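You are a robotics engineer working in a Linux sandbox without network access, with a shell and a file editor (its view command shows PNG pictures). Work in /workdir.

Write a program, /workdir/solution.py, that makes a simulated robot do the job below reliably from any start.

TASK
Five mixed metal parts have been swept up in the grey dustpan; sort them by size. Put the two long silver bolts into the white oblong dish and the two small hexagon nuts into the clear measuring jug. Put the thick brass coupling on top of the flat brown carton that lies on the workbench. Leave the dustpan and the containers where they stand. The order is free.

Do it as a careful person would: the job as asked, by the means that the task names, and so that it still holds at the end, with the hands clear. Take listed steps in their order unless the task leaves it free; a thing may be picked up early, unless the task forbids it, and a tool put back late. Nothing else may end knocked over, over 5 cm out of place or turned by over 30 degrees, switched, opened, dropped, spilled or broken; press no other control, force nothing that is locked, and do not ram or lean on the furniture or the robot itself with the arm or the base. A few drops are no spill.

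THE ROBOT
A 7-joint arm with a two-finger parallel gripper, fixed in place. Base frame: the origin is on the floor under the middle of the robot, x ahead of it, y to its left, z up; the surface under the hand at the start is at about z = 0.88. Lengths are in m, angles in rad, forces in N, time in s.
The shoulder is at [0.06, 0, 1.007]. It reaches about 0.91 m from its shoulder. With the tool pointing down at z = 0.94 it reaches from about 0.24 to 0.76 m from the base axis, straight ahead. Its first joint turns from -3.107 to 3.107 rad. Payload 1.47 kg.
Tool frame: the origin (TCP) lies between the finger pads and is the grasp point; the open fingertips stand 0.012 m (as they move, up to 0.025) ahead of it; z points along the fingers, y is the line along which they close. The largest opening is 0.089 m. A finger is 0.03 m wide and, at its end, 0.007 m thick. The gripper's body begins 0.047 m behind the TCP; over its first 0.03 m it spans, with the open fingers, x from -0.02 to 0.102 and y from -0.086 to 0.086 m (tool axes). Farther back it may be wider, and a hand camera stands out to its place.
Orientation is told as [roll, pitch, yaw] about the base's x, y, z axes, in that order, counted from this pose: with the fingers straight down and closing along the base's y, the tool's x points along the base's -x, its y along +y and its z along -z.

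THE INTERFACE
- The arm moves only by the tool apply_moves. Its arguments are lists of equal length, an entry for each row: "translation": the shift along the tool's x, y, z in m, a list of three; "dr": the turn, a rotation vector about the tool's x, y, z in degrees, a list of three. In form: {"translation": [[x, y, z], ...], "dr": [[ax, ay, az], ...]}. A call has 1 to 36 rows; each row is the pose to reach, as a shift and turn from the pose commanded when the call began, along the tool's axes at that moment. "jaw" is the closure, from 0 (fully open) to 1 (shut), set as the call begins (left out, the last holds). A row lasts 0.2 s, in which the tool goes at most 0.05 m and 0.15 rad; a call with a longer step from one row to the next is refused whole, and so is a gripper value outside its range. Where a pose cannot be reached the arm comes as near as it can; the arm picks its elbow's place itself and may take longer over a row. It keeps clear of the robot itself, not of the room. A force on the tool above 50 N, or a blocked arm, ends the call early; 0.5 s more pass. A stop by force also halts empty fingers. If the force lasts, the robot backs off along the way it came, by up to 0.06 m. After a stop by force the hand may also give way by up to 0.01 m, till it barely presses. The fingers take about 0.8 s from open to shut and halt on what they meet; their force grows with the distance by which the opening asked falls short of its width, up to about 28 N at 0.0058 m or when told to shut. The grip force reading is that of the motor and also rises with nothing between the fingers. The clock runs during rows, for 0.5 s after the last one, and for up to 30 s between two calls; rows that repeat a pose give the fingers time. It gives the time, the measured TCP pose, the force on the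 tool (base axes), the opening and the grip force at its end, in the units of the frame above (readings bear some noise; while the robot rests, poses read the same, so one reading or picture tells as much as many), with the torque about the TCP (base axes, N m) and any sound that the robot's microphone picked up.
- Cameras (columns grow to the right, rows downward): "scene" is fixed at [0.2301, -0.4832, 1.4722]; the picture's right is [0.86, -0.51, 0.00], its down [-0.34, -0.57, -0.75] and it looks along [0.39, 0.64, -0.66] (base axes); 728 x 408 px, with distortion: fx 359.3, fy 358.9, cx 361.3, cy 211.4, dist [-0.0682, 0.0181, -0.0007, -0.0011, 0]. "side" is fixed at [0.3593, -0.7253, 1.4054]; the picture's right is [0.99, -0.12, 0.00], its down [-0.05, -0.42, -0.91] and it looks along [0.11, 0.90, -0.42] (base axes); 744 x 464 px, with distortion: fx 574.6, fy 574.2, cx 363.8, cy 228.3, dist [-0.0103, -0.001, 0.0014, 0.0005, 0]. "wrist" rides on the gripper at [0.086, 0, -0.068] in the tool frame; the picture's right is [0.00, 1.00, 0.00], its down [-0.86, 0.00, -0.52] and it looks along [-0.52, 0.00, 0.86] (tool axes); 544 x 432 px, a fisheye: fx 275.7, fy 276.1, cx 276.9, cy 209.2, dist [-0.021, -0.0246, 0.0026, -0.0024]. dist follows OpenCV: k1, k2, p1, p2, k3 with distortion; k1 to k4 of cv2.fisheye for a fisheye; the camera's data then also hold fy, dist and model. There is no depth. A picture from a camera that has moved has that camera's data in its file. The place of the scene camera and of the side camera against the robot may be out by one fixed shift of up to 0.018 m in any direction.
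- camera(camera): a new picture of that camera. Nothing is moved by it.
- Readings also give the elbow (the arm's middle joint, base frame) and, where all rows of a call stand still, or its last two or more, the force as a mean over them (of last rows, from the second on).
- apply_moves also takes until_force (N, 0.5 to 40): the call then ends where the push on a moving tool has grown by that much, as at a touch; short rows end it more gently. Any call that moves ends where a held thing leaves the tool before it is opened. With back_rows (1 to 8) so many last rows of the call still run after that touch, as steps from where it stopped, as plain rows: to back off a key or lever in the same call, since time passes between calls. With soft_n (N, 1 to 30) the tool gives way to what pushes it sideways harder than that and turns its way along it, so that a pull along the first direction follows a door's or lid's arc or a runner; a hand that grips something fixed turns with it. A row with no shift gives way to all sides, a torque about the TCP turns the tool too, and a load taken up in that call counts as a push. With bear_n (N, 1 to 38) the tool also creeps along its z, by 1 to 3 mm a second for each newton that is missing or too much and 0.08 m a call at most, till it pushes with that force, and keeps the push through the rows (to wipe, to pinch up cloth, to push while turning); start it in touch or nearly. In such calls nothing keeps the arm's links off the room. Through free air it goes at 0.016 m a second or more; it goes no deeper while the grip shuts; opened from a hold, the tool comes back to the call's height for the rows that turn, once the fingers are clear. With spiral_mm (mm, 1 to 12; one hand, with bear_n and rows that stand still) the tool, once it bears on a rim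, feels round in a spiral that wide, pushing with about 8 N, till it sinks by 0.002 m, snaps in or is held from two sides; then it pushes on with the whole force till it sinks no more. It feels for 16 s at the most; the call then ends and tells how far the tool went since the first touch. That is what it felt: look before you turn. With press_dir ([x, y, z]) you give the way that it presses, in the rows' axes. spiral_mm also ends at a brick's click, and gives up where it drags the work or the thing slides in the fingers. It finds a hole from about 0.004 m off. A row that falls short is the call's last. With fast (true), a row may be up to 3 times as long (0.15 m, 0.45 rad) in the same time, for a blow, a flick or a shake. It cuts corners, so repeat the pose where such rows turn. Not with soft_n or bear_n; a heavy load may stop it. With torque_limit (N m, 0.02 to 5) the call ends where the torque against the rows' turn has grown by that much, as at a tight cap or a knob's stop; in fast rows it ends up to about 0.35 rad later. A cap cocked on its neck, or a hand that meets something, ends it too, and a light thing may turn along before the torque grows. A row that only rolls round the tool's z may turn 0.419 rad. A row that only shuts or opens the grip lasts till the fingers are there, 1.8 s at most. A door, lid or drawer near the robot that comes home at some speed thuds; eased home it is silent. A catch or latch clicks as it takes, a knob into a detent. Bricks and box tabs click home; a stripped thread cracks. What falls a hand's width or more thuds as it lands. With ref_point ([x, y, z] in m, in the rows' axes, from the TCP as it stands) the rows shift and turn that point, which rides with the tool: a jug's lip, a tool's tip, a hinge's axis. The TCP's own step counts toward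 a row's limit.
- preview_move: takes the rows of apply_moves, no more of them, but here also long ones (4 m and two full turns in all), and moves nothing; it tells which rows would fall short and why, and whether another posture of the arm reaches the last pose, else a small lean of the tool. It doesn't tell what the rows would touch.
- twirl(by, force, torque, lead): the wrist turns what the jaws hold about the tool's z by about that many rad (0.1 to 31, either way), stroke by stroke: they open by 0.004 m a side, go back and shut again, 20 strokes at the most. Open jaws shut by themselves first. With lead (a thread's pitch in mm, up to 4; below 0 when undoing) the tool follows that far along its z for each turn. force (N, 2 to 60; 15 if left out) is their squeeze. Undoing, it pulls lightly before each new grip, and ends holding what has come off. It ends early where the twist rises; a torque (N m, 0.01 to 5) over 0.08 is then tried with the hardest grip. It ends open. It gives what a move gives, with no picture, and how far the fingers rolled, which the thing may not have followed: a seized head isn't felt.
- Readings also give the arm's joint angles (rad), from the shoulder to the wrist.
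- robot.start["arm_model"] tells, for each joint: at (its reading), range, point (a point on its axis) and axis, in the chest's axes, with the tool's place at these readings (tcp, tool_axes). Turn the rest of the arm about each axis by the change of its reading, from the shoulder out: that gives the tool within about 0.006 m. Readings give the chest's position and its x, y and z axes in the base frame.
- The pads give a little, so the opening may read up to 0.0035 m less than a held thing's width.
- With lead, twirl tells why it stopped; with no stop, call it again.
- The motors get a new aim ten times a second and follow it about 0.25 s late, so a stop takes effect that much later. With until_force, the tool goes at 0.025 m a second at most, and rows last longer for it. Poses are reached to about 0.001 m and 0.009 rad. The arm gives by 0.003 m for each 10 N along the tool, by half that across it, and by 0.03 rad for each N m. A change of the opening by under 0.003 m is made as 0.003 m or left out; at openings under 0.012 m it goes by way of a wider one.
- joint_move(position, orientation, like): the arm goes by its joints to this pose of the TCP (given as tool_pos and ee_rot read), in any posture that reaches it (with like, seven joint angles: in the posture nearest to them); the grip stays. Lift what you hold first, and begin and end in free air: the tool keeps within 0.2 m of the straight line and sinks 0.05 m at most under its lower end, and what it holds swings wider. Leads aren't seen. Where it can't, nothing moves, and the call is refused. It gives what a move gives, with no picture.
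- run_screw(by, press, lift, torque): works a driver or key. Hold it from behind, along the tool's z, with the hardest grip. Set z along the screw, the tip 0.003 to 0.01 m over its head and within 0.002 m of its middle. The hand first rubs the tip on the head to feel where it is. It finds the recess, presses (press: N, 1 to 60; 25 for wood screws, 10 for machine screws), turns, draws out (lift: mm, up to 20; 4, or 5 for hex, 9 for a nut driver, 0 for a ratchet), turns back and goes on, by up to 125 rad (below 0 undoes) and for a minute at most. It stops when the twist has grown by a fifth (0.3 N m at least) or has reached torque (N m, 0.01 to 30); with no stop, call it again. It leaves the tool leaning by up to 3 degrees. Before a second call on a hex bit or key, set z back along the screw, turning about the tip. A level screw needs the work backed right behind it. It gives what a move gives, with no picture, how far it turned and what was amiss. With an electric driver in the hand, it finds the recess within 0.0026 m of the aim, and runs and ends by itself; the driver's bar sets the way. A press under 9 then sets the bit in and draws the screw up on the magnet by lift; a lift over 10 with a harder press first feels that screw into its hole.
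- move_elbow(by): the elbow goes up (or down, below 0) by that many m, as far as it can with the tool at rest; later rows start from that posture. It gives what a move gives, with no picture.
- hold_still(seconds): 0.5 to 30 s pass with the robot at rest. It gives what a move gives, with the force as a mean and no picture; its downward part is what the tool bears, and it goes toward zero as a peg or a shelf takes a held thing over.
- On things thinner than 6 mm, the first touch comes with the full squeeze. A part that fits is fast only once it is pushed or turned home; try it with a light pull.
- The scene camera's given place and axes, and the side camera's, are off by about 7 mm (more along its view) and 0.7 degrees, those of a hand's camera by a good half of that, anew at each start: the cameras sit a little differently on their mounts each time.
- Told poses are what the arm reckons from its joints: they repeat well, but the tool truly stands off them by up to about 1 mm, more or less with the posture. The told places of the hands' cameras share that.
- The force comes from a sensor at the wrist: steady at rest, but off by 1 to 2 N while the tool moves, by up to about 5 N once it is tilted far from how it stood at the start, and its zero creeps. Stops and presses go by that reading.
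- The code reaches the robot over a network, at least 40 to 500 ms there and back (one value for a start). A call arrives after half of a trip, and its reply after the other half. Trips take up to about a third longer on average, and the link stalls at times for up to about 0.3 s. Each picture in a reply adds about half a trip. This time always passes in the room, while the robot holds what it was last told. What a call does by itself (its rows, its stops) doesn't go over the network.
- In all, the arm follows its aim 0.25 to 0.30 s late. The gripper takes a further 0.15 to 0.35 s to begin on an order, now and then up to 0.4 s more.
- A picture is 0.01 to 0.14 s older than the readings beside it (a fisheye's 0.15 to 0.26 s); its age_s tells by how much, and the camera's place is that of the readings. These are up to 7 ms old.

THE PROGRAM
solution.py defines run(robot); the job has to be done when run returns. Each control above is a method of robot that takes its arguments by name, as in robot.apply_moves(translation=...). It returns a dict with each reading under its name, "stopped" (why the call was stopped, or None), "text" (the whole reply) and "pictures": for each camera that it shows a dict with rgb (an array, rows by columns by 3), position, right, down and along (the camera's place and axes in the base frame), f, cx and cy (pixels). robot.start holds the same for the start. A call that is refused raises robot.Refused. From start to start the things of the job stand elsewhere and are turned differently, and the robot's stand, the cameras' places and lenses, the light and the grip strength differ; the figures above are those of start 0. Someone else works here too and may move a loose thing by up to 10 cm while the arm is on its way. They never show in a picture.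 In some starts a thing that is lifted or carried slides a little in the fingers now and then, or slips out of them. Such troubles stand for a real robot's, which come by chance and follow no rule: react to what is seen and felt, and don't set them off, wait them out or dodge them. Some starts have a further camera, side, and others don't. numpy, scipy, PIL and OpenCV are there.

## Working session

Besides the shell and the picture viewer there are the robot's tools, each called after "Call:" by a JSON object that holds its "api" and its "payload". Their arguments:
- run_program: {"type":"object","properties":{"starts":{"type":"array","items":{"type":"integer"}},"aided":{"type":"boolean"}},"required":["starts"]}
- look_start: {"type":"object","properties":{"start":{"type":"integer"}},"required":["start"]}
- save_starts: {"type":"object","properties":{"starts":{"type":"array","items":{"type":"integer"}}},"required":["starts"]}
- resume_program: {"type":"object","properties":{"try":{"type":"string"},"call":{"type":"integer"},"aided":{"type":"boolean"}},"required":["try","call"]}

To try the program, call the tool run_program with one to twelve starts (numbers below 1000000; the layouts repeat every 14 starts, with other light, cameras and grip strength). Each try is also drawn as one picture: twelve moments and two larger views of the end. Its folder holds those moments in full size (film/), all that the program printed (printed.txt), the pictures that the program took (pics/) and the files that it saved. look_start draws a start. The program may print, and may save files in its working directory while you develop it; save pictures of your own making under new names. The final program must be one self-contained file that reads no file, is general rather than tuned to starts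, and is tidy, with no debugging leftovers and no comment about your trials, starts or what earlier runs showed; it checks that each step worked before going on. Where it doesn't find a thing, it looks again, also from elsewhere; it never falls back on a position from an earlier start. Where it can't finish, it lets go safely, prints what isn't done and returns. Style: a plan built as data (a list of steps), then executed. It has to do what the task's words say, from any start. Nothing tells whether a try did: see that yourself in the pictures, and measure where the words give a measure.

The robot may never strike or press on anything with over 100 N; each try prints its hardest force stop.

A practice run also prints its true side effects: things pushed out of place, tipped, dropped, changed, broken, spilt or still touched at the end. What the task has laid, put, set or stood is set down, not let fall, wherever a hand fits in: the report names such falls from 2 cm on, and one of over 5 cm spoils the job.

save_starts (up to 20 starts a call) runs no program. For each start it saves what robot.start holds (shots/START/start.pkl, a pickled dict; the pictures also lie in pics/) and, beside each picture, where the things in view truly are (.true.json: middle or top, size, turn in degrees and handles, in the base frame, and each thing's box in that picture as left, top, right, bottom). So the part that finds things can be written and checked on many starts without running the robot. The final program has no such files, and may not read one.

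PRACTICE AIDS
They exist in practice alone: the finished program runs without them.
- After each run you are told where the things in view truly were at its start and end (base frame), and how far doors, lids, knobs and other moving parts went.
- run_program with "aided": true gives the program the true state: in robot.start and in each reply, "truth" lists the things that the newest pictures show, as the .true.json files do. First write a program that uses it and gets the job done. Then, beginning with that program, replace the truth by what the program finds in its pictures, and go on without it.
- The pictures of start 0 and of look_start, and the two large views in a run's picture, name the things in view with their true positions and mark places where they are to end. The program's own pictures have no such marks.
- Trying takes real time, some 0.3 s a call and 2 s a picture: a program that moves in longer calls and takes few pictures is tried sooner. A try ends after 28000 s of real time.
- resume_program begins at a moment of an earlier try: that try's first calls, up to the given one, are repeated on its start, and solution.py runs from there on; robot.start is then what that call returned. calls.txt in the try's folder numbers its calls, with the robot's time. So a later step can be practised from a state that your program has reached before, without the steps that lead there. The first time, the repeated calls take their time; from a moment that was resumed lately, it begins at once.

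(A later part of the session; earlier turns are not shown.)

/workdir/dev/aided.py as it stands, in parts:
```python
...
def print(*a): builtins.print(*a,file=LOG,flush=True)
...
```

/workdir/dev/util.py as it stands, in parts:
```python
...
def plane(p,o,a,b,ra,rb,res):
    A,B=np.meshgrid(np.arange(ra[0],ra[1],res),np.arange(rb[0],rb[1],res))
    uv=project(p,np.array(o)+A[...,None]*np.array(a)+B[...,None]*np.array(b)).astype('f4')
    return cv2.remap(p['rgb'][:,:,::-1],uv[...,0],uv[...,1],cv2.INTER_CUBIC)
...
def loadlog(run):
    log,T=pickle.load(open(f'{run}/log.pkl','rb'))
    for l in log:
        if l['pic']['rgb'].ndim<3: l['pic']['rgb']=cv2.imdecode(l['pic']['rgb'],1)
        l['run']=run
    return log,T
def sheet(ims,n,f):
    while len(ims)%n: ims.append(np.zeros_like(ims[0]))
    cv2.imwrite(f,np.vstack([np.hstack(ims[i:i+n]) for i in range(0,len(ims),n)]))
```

View /workdir/dev/a.png

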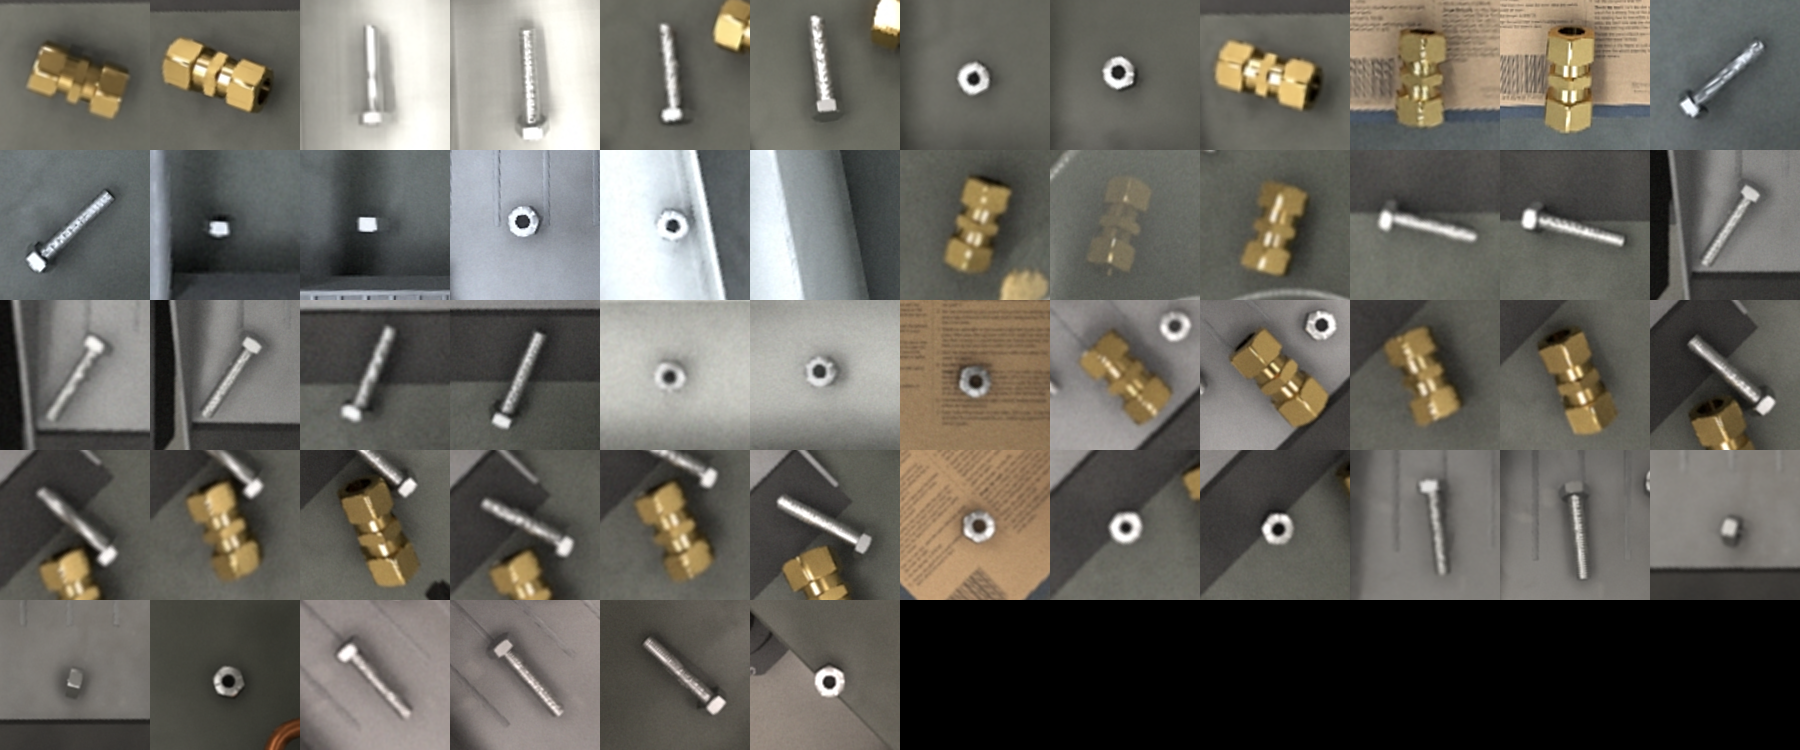

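```bash
cd /workdir && ls -la . dev runs && cat dev/util.py && cat dev/aided.py
```

```text
.:
total 40
drwxr-xr-x  7 agent agent 4096 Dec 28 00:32 .
drwxr-xr-x 22 root  root  4096 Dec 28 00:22 ..
drwxr-xr-x  2 agent agent 4096 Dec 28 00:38 dev
drwxr-xr-x  2 agent agent 4096 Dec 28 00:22 pics
drwxr-xr-x 26 agent agent 4096 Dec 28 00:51 runs
drwxr-xr-x 22 agent agent 4096 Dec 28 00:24 shots
-rw-r--r--  1 agent agent 8957 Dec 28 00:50 solution.py
drwxr-xr-x  3 agent agent 4096 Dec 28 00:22 start0

dev:
total 21040
drwxr-xr-x 2 agent agent    4096 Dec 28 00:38 .
drwxr-xr-x 7 agent agent    4096 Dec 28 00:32 ..
-rw-r--r-- 1 agent agent 1623480 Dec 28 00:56 a.png
-rw-r--r-- 1 agent agent    8956 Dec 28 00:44 aided.py
-rw-r--r-- 1 agent agent 1451990 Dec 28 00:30 b.png
-rw-r--r-- 1 agent agent 3018418 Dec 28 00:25 m_scene0.png
-rw-r--r-- 1 agent agent 3130424 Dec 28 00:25 m_scene1.png
-rw-r--r-- 1 agent agent 3103328 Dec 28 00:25 m_side0.png
-rw-r--r-- 1 agent agent 3171249 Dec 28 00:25 m_side1.png
-rw-r--r-- 1 agent agent 3029610 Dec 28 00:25 m_wrist0.png
-rw-r--r-- 1 agent agent 2973255 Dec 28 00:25 m_wrist1.png
-rw-r--r-- 1 agent agent     960 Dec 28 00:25 show.py
-rw-r--r-- 1 agent agent    2354 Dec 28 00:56 util.py

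runs:
total 104
drwxr-xr-x 26 agent agent 4096 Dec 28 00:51 .
drwxr-xr-x  7 agent agent 4096 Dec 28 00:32 ..
drwxr-xr-x  4 agent agent 4096 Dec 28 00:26 002_start0
drwxr-xr-x  4 agent agent 4096 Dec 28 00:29 003_start0
drwxr-xr-x  4 agent agent 4096 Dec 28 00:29 003_start3
drwxr-xr-x  4 agent agent 4096 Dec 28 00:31 004_start0
drwxr-xr-x  4 agent agent 4096 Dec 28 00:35 005_start0
drwxr-xr-x  4 agent agent 4096 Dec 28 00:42 006_start1
drwxr-xr-x  4 agent agent 4096 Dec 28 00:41 006_start2
drwxr-xr-x  4 agent agent 4096 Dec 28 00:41 006_start3
drwxr-xr-x  4 agent agent 4096 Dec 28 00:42 006_start4
drwxr-xr-x  4 agent agent 4096 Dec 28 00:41 006_start5
drwxr-xr-x  4 agent agent 4096 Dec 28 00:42 006_start6
drwxr-xr-x  4 agent agent 4096 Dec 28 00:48 007_start10
drwxr-xr-x  4 agent agent 4096 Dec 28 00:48 007_start11
drwxr-xr-x  4 agent agent 4096 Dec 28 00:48 007_start12
drwxr-xr-x  4 agent agent 4096 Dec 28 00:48 007_start13
drwxr-xr-x  4 agent agent 4096 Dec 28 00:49 007_start14
drwxr-xr-x  4 agent agent 4096 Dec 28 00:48 007_start7
drwxr-xr-x  4 agent agent 4096 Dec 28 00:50 007_start8
drwxr-xr-x  4 agent agent 4096 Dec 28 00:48 007_start9
drwxr-xr-x  4 agent agent 4096 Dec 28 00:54 008_start21
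drwxr-xr-x  4 agent agent 4096 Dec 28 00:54 008_start23
drwxr-xr-x  4 agent agent 4096 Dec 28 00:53 008_start25
drwxr-xr-x  4 agent agent 4096 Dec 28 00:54 008_start30
drwxr-xr-x  4 agent agent 4096 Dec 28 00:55 008_start31
import json,cv2,numpy as np,pickle,glob
from scipy.spatial.transform import Rotation as Rot
R0=np.diag([-1.,1,-1])
def load(path):
    p=json.load(open(path.replace('.png','.json')))
    p={k:(np.array(v) if isinstance(v,list) else v) for k,v in p.items()}
    p['rgb']=cv2.imread(path)[:,:,::-1].copy(); return p
def project(p,P):
    P=np.asarray(P,float); d=P-p['position']
    x,y,z=d@p['right'],d@p['down'],d@p['along']; k=p['dist']
    if p['model']=='fisheye':
        r=np.hypot(x,y)+1e-12; t=np.arctan2(r,z); t2=t*t
        s=t*(1+t2*(k[0]+t2*(k[1]+t2*(k[2]+t2*k[3]))))/r
        u,v=x*s,y*s
    else:
        x,y=x/z,y/z; r2=x*x+y*y; s=1+r2*(k[0]+r2*(k[1]+r2*k[4]))
        u=x*s+2*k[2]*x*y+k[3]*(r2+2*x*x); v=y*s+k[2]*(r2+2*y*y)+2*k[3]*x*y
    return np.stack([p['f']*u+p['cx'],p['fy']*v+p['cy']],-1)
def plane(p,o,a,b,ra,rb,res):
    A,B=np.meshgrid(np.arange(ra[0],ra[1],res),np.arange(rb[0],rb[1],res))
    uv=project(p,np.array(o)+A[...,None]*np.array(a)+B[...,None]*np.array(b)).astype('f4')
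    return cv2.remap(p['rgb'][:,:,::-1],uv[...,0],uv[...,1],cv2.INTER_CUBIC)
def grid(im,ra,rb,res,step=0.02):
    o=im.copy()
    for a in np.arange(np.ceil(ra[0]/step)*step,ra[1],step):
        x=int(round((a-ra[0])/res)); cv2.line(o,(x,0),(x,o.shape[0]),(0,255,255),1); cv2.putText(im,f'{a*100:.0f}',(x+2,12),0,.4,(0,0,255))
    for b in np.arange(np.ceil(rb[0]/step)*step,rb[1],step):
        y=int(round((b-rb[0])/res)); cv2.line(o,(0,y),(o.shape[1],y),(0,255,255),1); cv2.putText(im,f'{b*100:.0f}',(2,y-2),0,.4,(0,0,255))
    return cv2.addWeighted(im,.75,o,.25,0)
def rays(p,uv):
    uv=np.array(uv,float).reshape(-1,1,2); K=np.array([[p['f'],0,p['cx']],[0,p['fy'],p['cy']],[0,0,1]])
    n=(cv2.fisheye.undistortPoints(uv,K,p['dist']) if p['model']=='fisheye' else cv2.undistortPoints(uv,K,p['dist'])).reshape(-1,2)
    return n[:,:1]*p['right']+n[:,1:]*p['down']+p['along']
def back(p,uv,z):
    d=rays(p,uv); return p['position']+d*((z-p['position'][2])/d[:,2])[:,None]
def loadlog(run):
    log,T=pickle.load(open(f'{run}/log.pkl','rb'))
    for l in log:
        if l['pic']['rgb'].ndim<3: l['pic']['rgb']=cv2.imdecode(l['pic']['rgb'],1)
        l['run']=run
    return log,T
def sheet(ims,n,f):
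    while len(ims)%n: ims.append(np.zeros_like(ims[0]))
    cv2.imwrite(f,np.vstack([np.hstack(ims[i:i+n]) for i in range(0,len(ims),n)]))
import numpy as np, time, pickle, cv2
from scipy.spatial.transform import Rotation as Rot
R0=np.diag([-1.,1,-1]); SH=np.array([.06,0]); MODE='job'
import builtins
LOG=open('log.txt','w')
def print(*a): builtins.print(*a,file=LOG,flush=True)
def unit(a): return np.array([np.cos(a),np.sin(a)])
def az(p): return np.arctan2(p[1]-SH[1],p[0]-SH[0])
def orient(p,yaw,lean): 
    a=az(p); return Rot.from_rotvec(lean*np.array([np.sin(a),-np.cos(a),0])).as_matrix()@Rot.from_euler('z',yaw).as_matrix()@R0
def Rof(r): return Rot.from_euler('xyz',r['ee_rot']).as_matrix()@R0
def reach(p,lean):
    r=np.linalg.norm(p[:2]-SH)-.247*np.sin(lean)-.076*np.cos(lean); z=p[2]+.247*np.cos(lean)-.076*np.sin(lean)-1.007
    return np.hypot(r,z)<.625
def stand(p,yaw,back):
    for lean in np.radians(np.arange(0,50,3)):
        q=p-back*orient(p,yaw,lean)[:,2]
        if reach(q,lean): break
    return q,yaw,lean
def run(robot):
    S={'r':robot.start}; T={}; log=[]; P={}; rng=np.random.default_rng(int(abs(robot.start['tool_pos'][0])*1e4))
    def upd(r):
        for t in r['truth']:
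            if t['name'] not in('bolt','nut'):
                if t['name'] in T and t['name']!='brass coupling' and np.linalg.norm(np.subtract(T[t['name']]['centre'],t['centre']))>.004: print('EVENT moved',t['name'],T[t['name']]['centre'],t['centre'],T[t['name']].get('yaw'),t.get('yaw'),S['r']['time'])
                T[t['name']]=t
    upd(robot.start)
    def show(tag,p):
        r=S['r']; print(tag,np.round(p,3),'->',r['tool_pos'],(r['stopped'] or '')[:48],r['contact_force'],r['finger_gap'],r['joint angles'],r['time'])
    def jm(p,yaw,lean=0):
        S['r']=robot.joint_move(position=list(p),orientation=Rot.from_matrix(orient(p,yaw,lean)@R0.T).as_euler('xyz').tolist(),like=[az(p),-.4,0,1.7,0,1.4,np.pi-(yaw-az(p))%(2*np.pi)])
        show('jm',p)
    class Slip(Exception): pass
    def go(p,yaw,lean=0,step=0.04,**k):
        p=np.array(p,float); r=S['r']; p0=np.array(r['tool_pos']); Rc=Rof(r)
        l0=np.arcsin(Rc[:2,2]@unit(az(p0))); M=orient(p0,0,l0).T@Rc; y0=-np.arctan2(M[1,0],M[0,0])
        a=np.r_[p0,(y0-az(p0))%(2*np.pi),l0]; b=np.r_[p,(yaw-az(p))%(2*np.pi),lean]
        d=b-a; n=int(max(2,np.ceil(np.linalg.norm(d[:3])/step),np.ceil(np.hypot(abs(d[3])+1.3*abs(az(p)-az(p0)),d[4])/.13)))
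        if n>36:
            m=(a+b)/2; go(m[:3],az(m)+m[3],m[4],step,**k); return go(p,yaw,lean,step,**k)
        tr=[];dr=[]
        for i in range(1,n+1):
            m=a+d*i/n; x=m[:3]
            tr.append((Rc.T@(x-p0)).tolist()); dr.append(Rot.from_matrix(Rc.T@orient(x,az(x)+m[3],m[4])).as_rotvec(degrees=True).tolist())
        S['r']=r=robot.apply_moves(translation=tr,dr=dr,**k); show('go',p)
        if r['stopped'] and 'left the tool' in r['stopped']: print('EVENT slip',S.get('held'),r['tool_pos'],r['time'],r['text'][-200:].split('\n')[-1]); raise Slip
        return r
    def jaw(gap):
        S['r']=robot.apply_moves(translation=[[0,0,0]],dr=[[0,0,0]],jaw=1-gap/.0888); show('jaw',[gap])
    def snap(tag,cam='wrist'):
        r=robot.camera(camera=cam); upd(r); pic=dict(r['pictures'][cam]); pic['rgb']=cv2.imencode('.png',pic['rgb'])[1]
        log.append(dict(tag=tag,pic=pic,truth=r['truth'],pos=S['r']['tool_pos'],rot=S['r']['ee_rot'],gap=S['r']['finger_gap'])); return r['truth']
    def pol(r,a,z): return np.r_[SH+r*unit(a),z]
    def best(p,yaw): return yaw if np.cos(yaw-az(p))<0 else yaw+np.pi
    def panview(flip=0):
        d=T['dustpan']; c=np.array(d['centre'][:2])+.06*unit(np.radians(d['yaw'])); yaw=best(c,np.radians(d['yaw']))+flip*np.pi
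        if abs((yaw-az(c)+np.pi)%(2*np.pi)-np.pi)<.4: yaw+=np.pi/2
        go(*stand(np.r_[c,.885],yaw,.22),jaw=0); return c,snap('pan')
    def step(name,dest,lost):
            if lost is None: c,tr=panview()
            else:
                c=lost; go(*stand(np.r_[c,.885],az(c)+np.pi,.24),jaw=0); tr=snap('search')
            t=min([t for t in tr if t['name']==name],key=lambda t:np.linalg.norm(np.array(t['centre'][:2])-c))
            for _ in range(3):
                p=np.array(t['centre'][:2]); yaw=best(p,np.radians(t['yaw'])); z=t['centre'][2]-{'nut':.888,'bolt':.892}.get(name,.898)
                go(np.r_[p+.03*unit(yaw),.99+z],yaw,jaw=1-{'nut':.034,'bolt':.032}.get(name,.05)/.0888); tr=snap('close')
                t=min([t for t in tr if t['name']==name],key=lambda t:np.linalg.norm(np.array(t['centre'][:2])-p))
                if np.linalg.norm(t['centre'][:2]-p)<.003: break
                print('EVENT part moved',name,p,t['centre'],t['yaw'],S['r']['time'])
            print('pick',t)
            go(np.r_[p,.945+z],yaw); tr=snap('over'); t2=min([t for t in tr if t['name']==name] or [t],key=lambda t:np.linalg.norm(np.array(t['centre'][:2])-p))
            if np.linalg.norm(t2['centre'][:2]-p)>.003: print('EVENT part moved late',name,p,t2['centre'],t2['yaw'],S['r']['time']); raise Slip
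            go(np.r_[p,.925+z],yaw)
            go(np.r_[p,.910+z],yaw,step=.003,until_force=3)
            jaw(0); S['held']=name
            if S['r']['finger_gap']<.005: print('EVENT miss',name,p,S['r']['time']); raise Slip
            go(np.r_[p,1.08],yaw,step=.03)
            if MODE!='job':
                c=S['drops'].pop(); yaw=az(c)+rng.uniform(1,5); q=stand(np.r_[c,1.08],yaw,0); go(*q); jaw(.05); 
                go(*stand(np.r_[c,.885],az(c)+np.pi,.24),jaw=0); tr=snap('search')
                for t in tr:
                    if t['name']==name and np.linalg.norm(t['centre'][:2]-c)<.15:
                        print('EVENT drop',name,c,t); p=np.array(t['centre'])
                        go(*stand(p,az(c)+np.pi*1.4,.24)); snap('search')
                        go(*stand(p,best(p,np.radians(t['yaw'])),.13),jaw=.6); snap('close')
                        go(*stand(p,best(p,np.radians(t['yaw'])),.24)); break
                return
            for _ in range(3):
                d=T[dest]; c=np.array(d['centre'][:2]); u=unit(np.radians(d['yaw']))
                if dest=='measuring jug': c=c-u*.015; yaw=az(c)+np.pi*1.5; z=.996; back=.17
                elif dest=='soaking dish':
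                    s=np.clip((SH-c)@u,-.07,.07)
                    if S.get('n'): s-=np.sign(s)*.05
                    c=c+u*s; yaw=best(c,np.radians(d['yaw'])+np.pi/2); z=.911; back=.21
                else:
                    v=np.array([-u[1],u[0]]); c=c+u*np.clip((SH-c)@u,-.1,.1)+v*np.clip((SH-c)@v,-.06,.06); yaw=az(c)+np.pi; z=.957; back=.24
                go(*stand(np.r_[c,z],yaw,back)); snap(dest)
                if np.linalg.norm(np.subtract(T[dest]['centre'],d['centre']))<.003: break
            look=stand(np.r_[c,z],yaw,back); _,_,lean=stand(np.r_[c,z+.09],yaw,0)
            go(np.r_[c,z+.09],yaw,lean); snap('near '+dest)
            if np.linalg.norm(np.subtract(T[dest]['centre'],d['centre']))>.003:
                c=c+np.subtract(T[dest]['centre'],d['centre'])[:2]; _,_,lean=stand(np.r_[c,z+.09],yaw,0); go(np.r_[c,z+.09],yaw,lean); snap('near '+dest)
            if dest=='measuring jug': go(np.r_[c,z],yaw,lean,step=.005,until_force=2)
            else:
                go(np.r_[c,z+.016],yaw,lean,step=.005,until_force=4)
                r=go(np.r_[c,z-.01],yaw,lean,step=.0015,until_force=2.5); go(np.r_[c,r['tool_pos'][2]+.002],yaw,lean)
            if dest!='soaking dish': snap('in '+dest)
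            jaw(S['r']['finger_gap']+.014)
            if dest=='soaking dish': S['n']=1
            go(np.r_[c,z+.1],yaw,lean); go(*look,jaw=0); snap('after '+dest)
    try:
        aa=np.radians([-35,15,65])
        if az(robot.start['tool_pos'])>.3: aa=aa[::-1]
        for i,a in enumerate(aa):
            (go if i else jm)(pol(.42,a,1.30),a+np.pi,np.radians(30)); snap('survey')
        panview(1)
        if MODE!='job':
            C=lambda n,a,b: np.array(T[n]['centre'][:2])+a*unit(np.radians(T[n]['yaw']))+b*unit(np.radians(T[n]['yaw']+90))
            D=[C('dustpan',.24,.05),C('dustpan',.27,-.02),C('dustpan',.16,0.03),C('dustpan',-.1,.07),C('water panel carton',-.08,-.07),C('soaking dish',np.clip((SH-C('soaking dish',0,0))@unit(np.radians(T['soaking dish']['yaw'])),-.07,.07),0)]
            S['drops']=[D[i] for i in rng.permutation(6)]
        for name,dest in [('brass coupling','water panel carton'),('bolt','soaking dish'),('bolt','soaking dish'),('nut','measuring jug'),('nut','measuring jug')]:
            lost=None
            for k in range(4):
                try: step(name,dest,lost); break
                except Slip:
                    lost=np.array(S['r']['tool_pos'][:2]); go(np.r_[lost,max(1.08,S['r']['tool_pos'][2])],az(lost)+np.pi,stand(np.r_[lost,1.1],0,0)[2])
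                    tr=snap('lost'); t=min([t for t in tr if t['name']==name],key=lambda t:np.linalg.norm(t['centre'][:2]-lost)); print('EVENT fell to',t)
                    if dest!='water panel carton' and np.linalg.norm(np.subtract(t['centre'],T[dest]['centre'])[:2])<.09: break
    finally:
        pickle.dump((log,T),open('log.pkl','wb'))
```

```bash
cd /workdir/dev && cat > v1.py <<'E'
from util import *
ims=[]
for run in ['005_start0','006_start3','007_start9','007_start12']:
    log,T=loadlog('../runs/'+run)
    for l in log:
        if l['tag']=='survey': ims.append(l['pic']['rgb'][:,:,::-1])
sheet(ims,3,'a.png')
E
python v1.py; ls ../runs/005_start0 ../start0/pics
```

```text
../runs/005_start0:
calls.txt
film
film.png
log.pkl
pics
printed.txt
solution.py

../start0/pics:
000_scene.json
000_scene.png
000_side.json
000_side.png
000_wrist.json
000_wrist.png
```

View /workdir/dev/a.png

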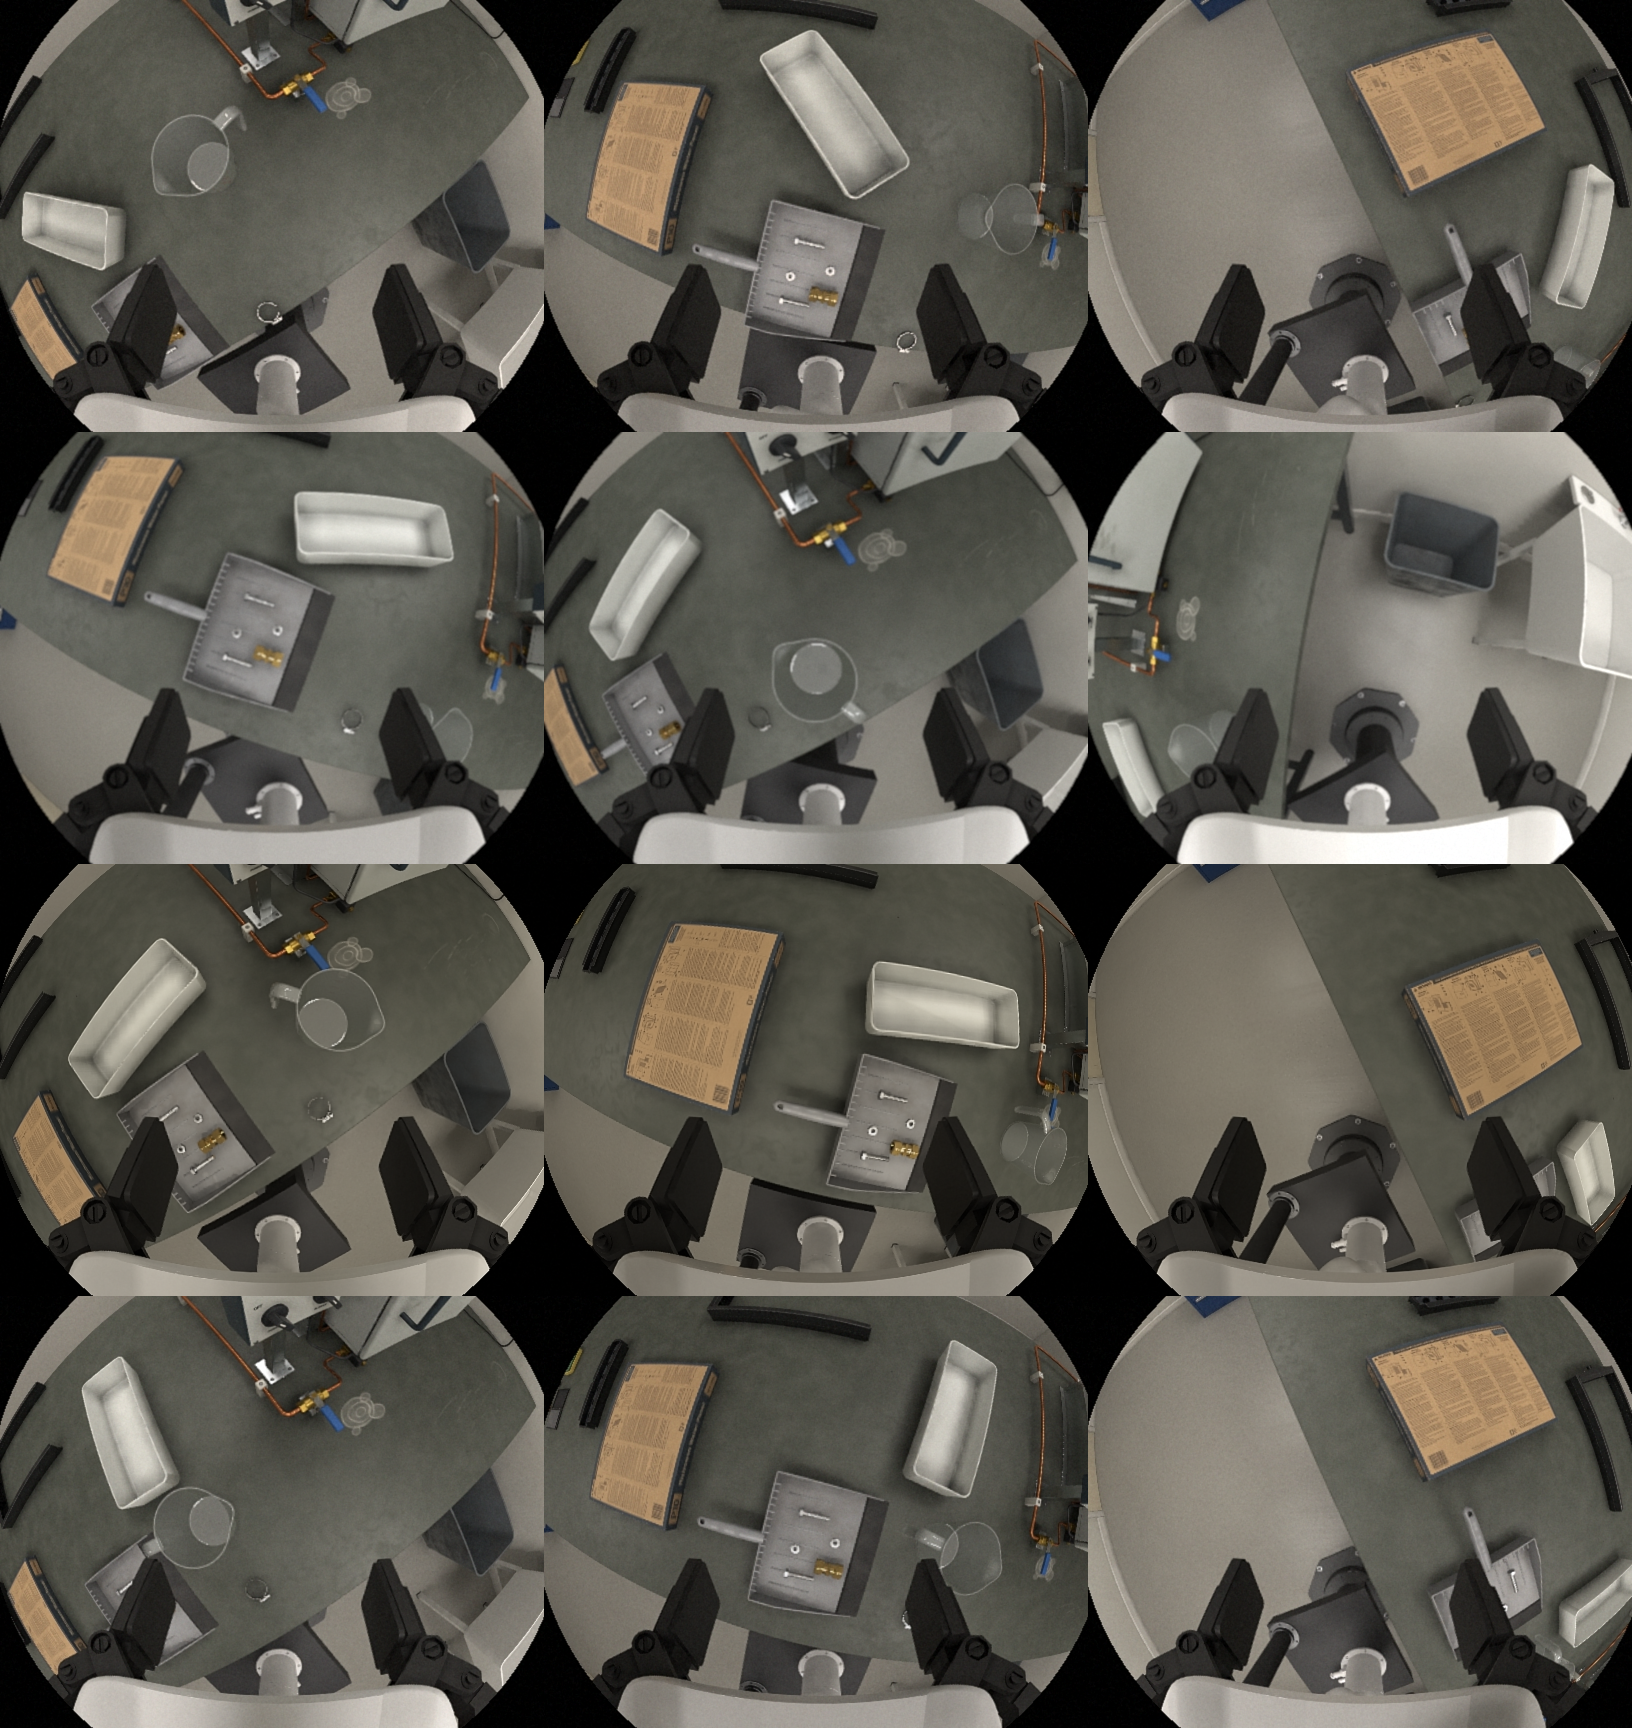

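View /workdir/dev/m_scene0.png

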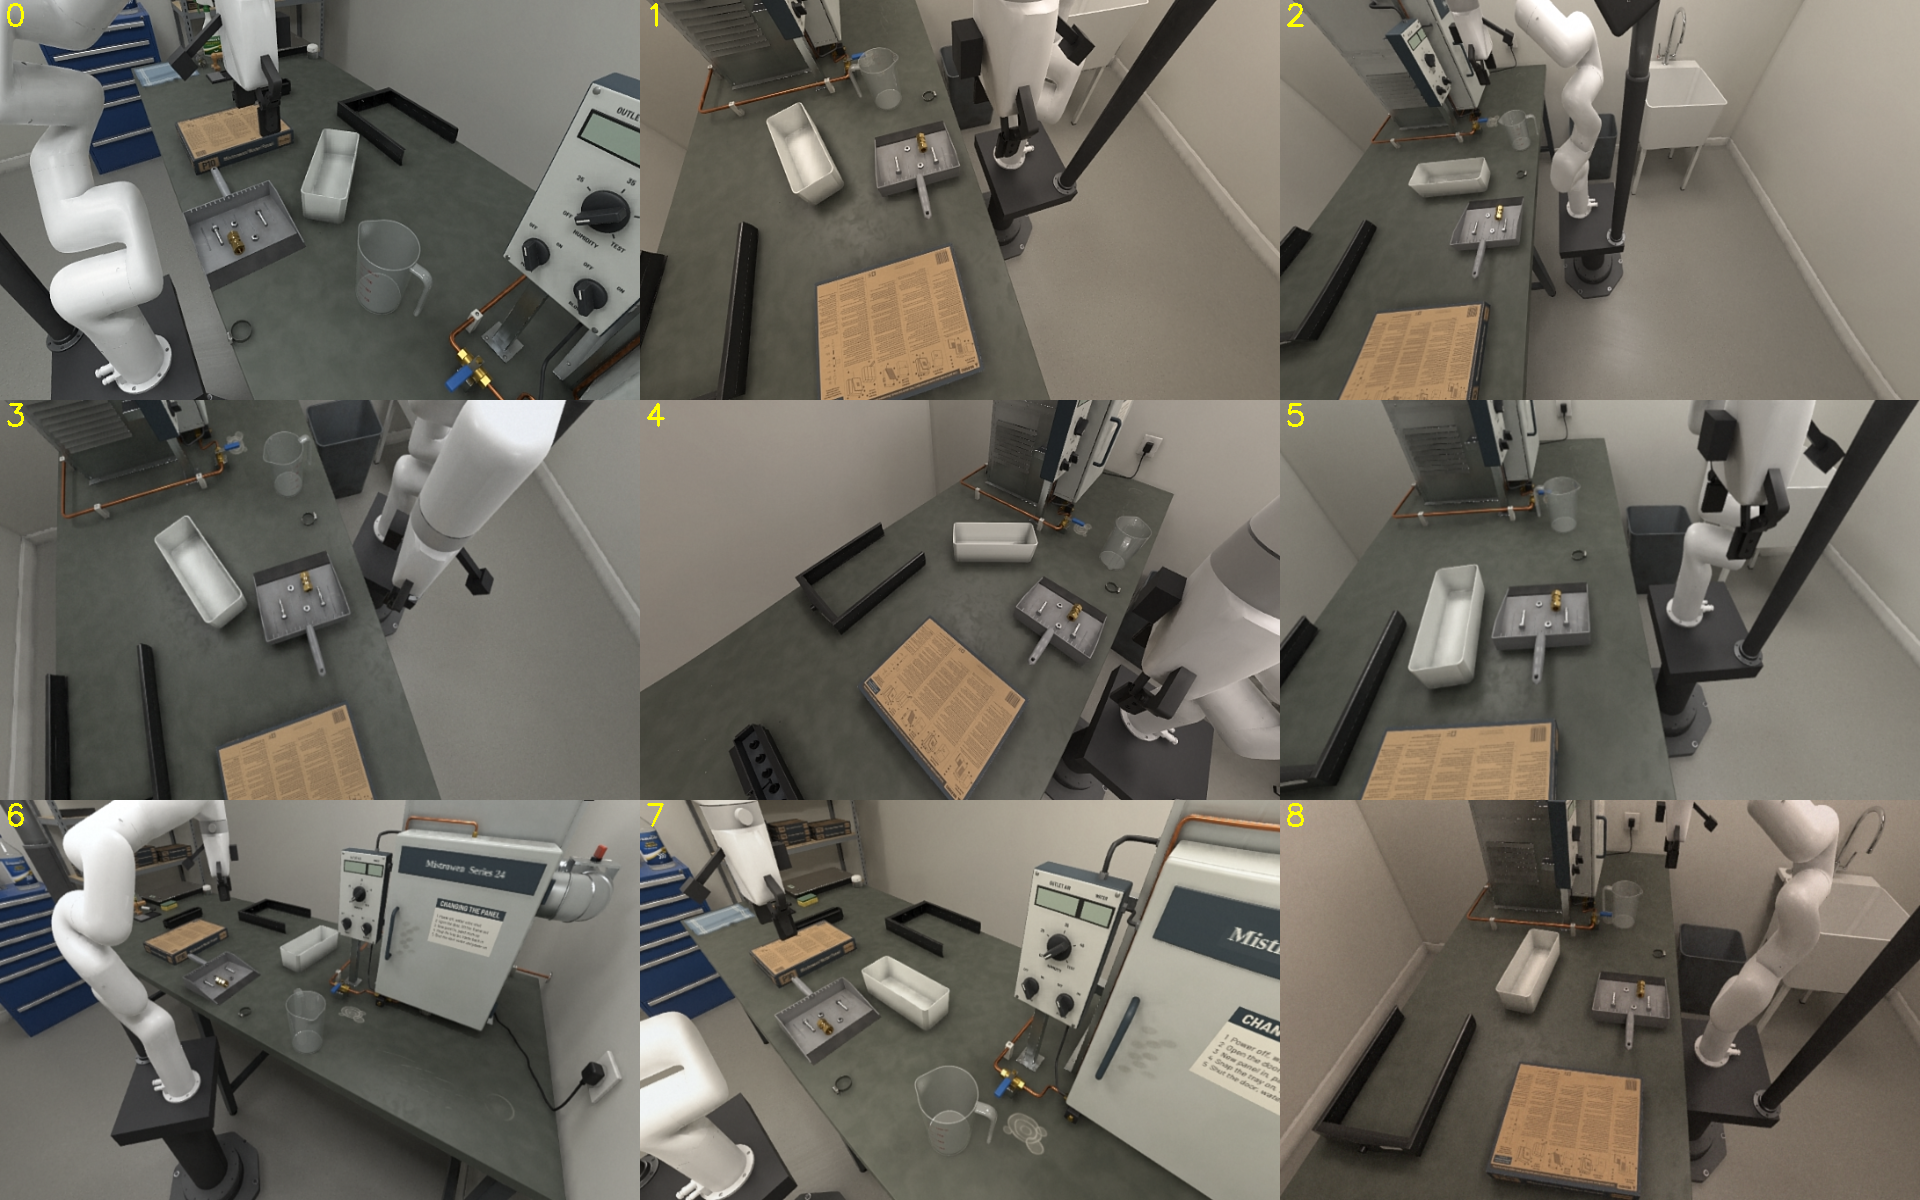

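```bash
cd /workdir/dev && cat > v2.py <<'E'
from util import *
ims=[]
runs=sorted(glob.glob('../runs/00[567]_*'))
for run in runs[:15]:
    log,T=loadlog(run)
    l=[l for l in log if l['tag']=='pan'][1]
    d=T['dustpan']; a=np.radians(d['yaw']); u=np.array([np.cos(a),np.sin(a),0]); v=np.array([np.sin(a),-np.cos(a),0])
    ims.append(plane(l['pic'],np.r_[d['centre'][:2],.888],u,v,(-.1,.2),(-.15,.15),.0008)[:375,:375])
sheet(ims,5,'a.png')
print(T['dustpan'],T['soaking dish'],T['measuring jug'],T['hose clip'],sep='\n')
E
python v2.py
```

```text
{'name': 'dustpan', 'centre': [0.42, 0.009, 0.912], 'size': [0.343, 0.245, 0.064], 'yaw': -90.0, 'tilt': 0, 'foot_top_z': [0.88, 0.944], 'handles': [[0.42, 0.127, 0.929]]}
{'name': 'soaking dish', 'centre': [0.666, -0.084, 0.922], 'size': [0.31, 0.12, 0.085], 'yaw': 101.0, 'tilt': 0, 'foot_top_z': [0.88, 0.965]}
{'name': 'measuring jug', 'centre': [0.463, -0.368, 0.952], 'size': [0.173, 0.12, 0.145], 'yaw': 36.0, 'tilt': 0, 'foot_top_z': [0.88, 1.025], 'handles': [[0.528, -0.321, 0.96]]}
{'name': 'hose clip', 'centre': [0.32, -0.279, 0.886], 'size': [0.042, 0.049, 0.012], 'yaw': -90.0, 'tilt': 0, 'foot_top_z': [0.88, 0.892]}
```

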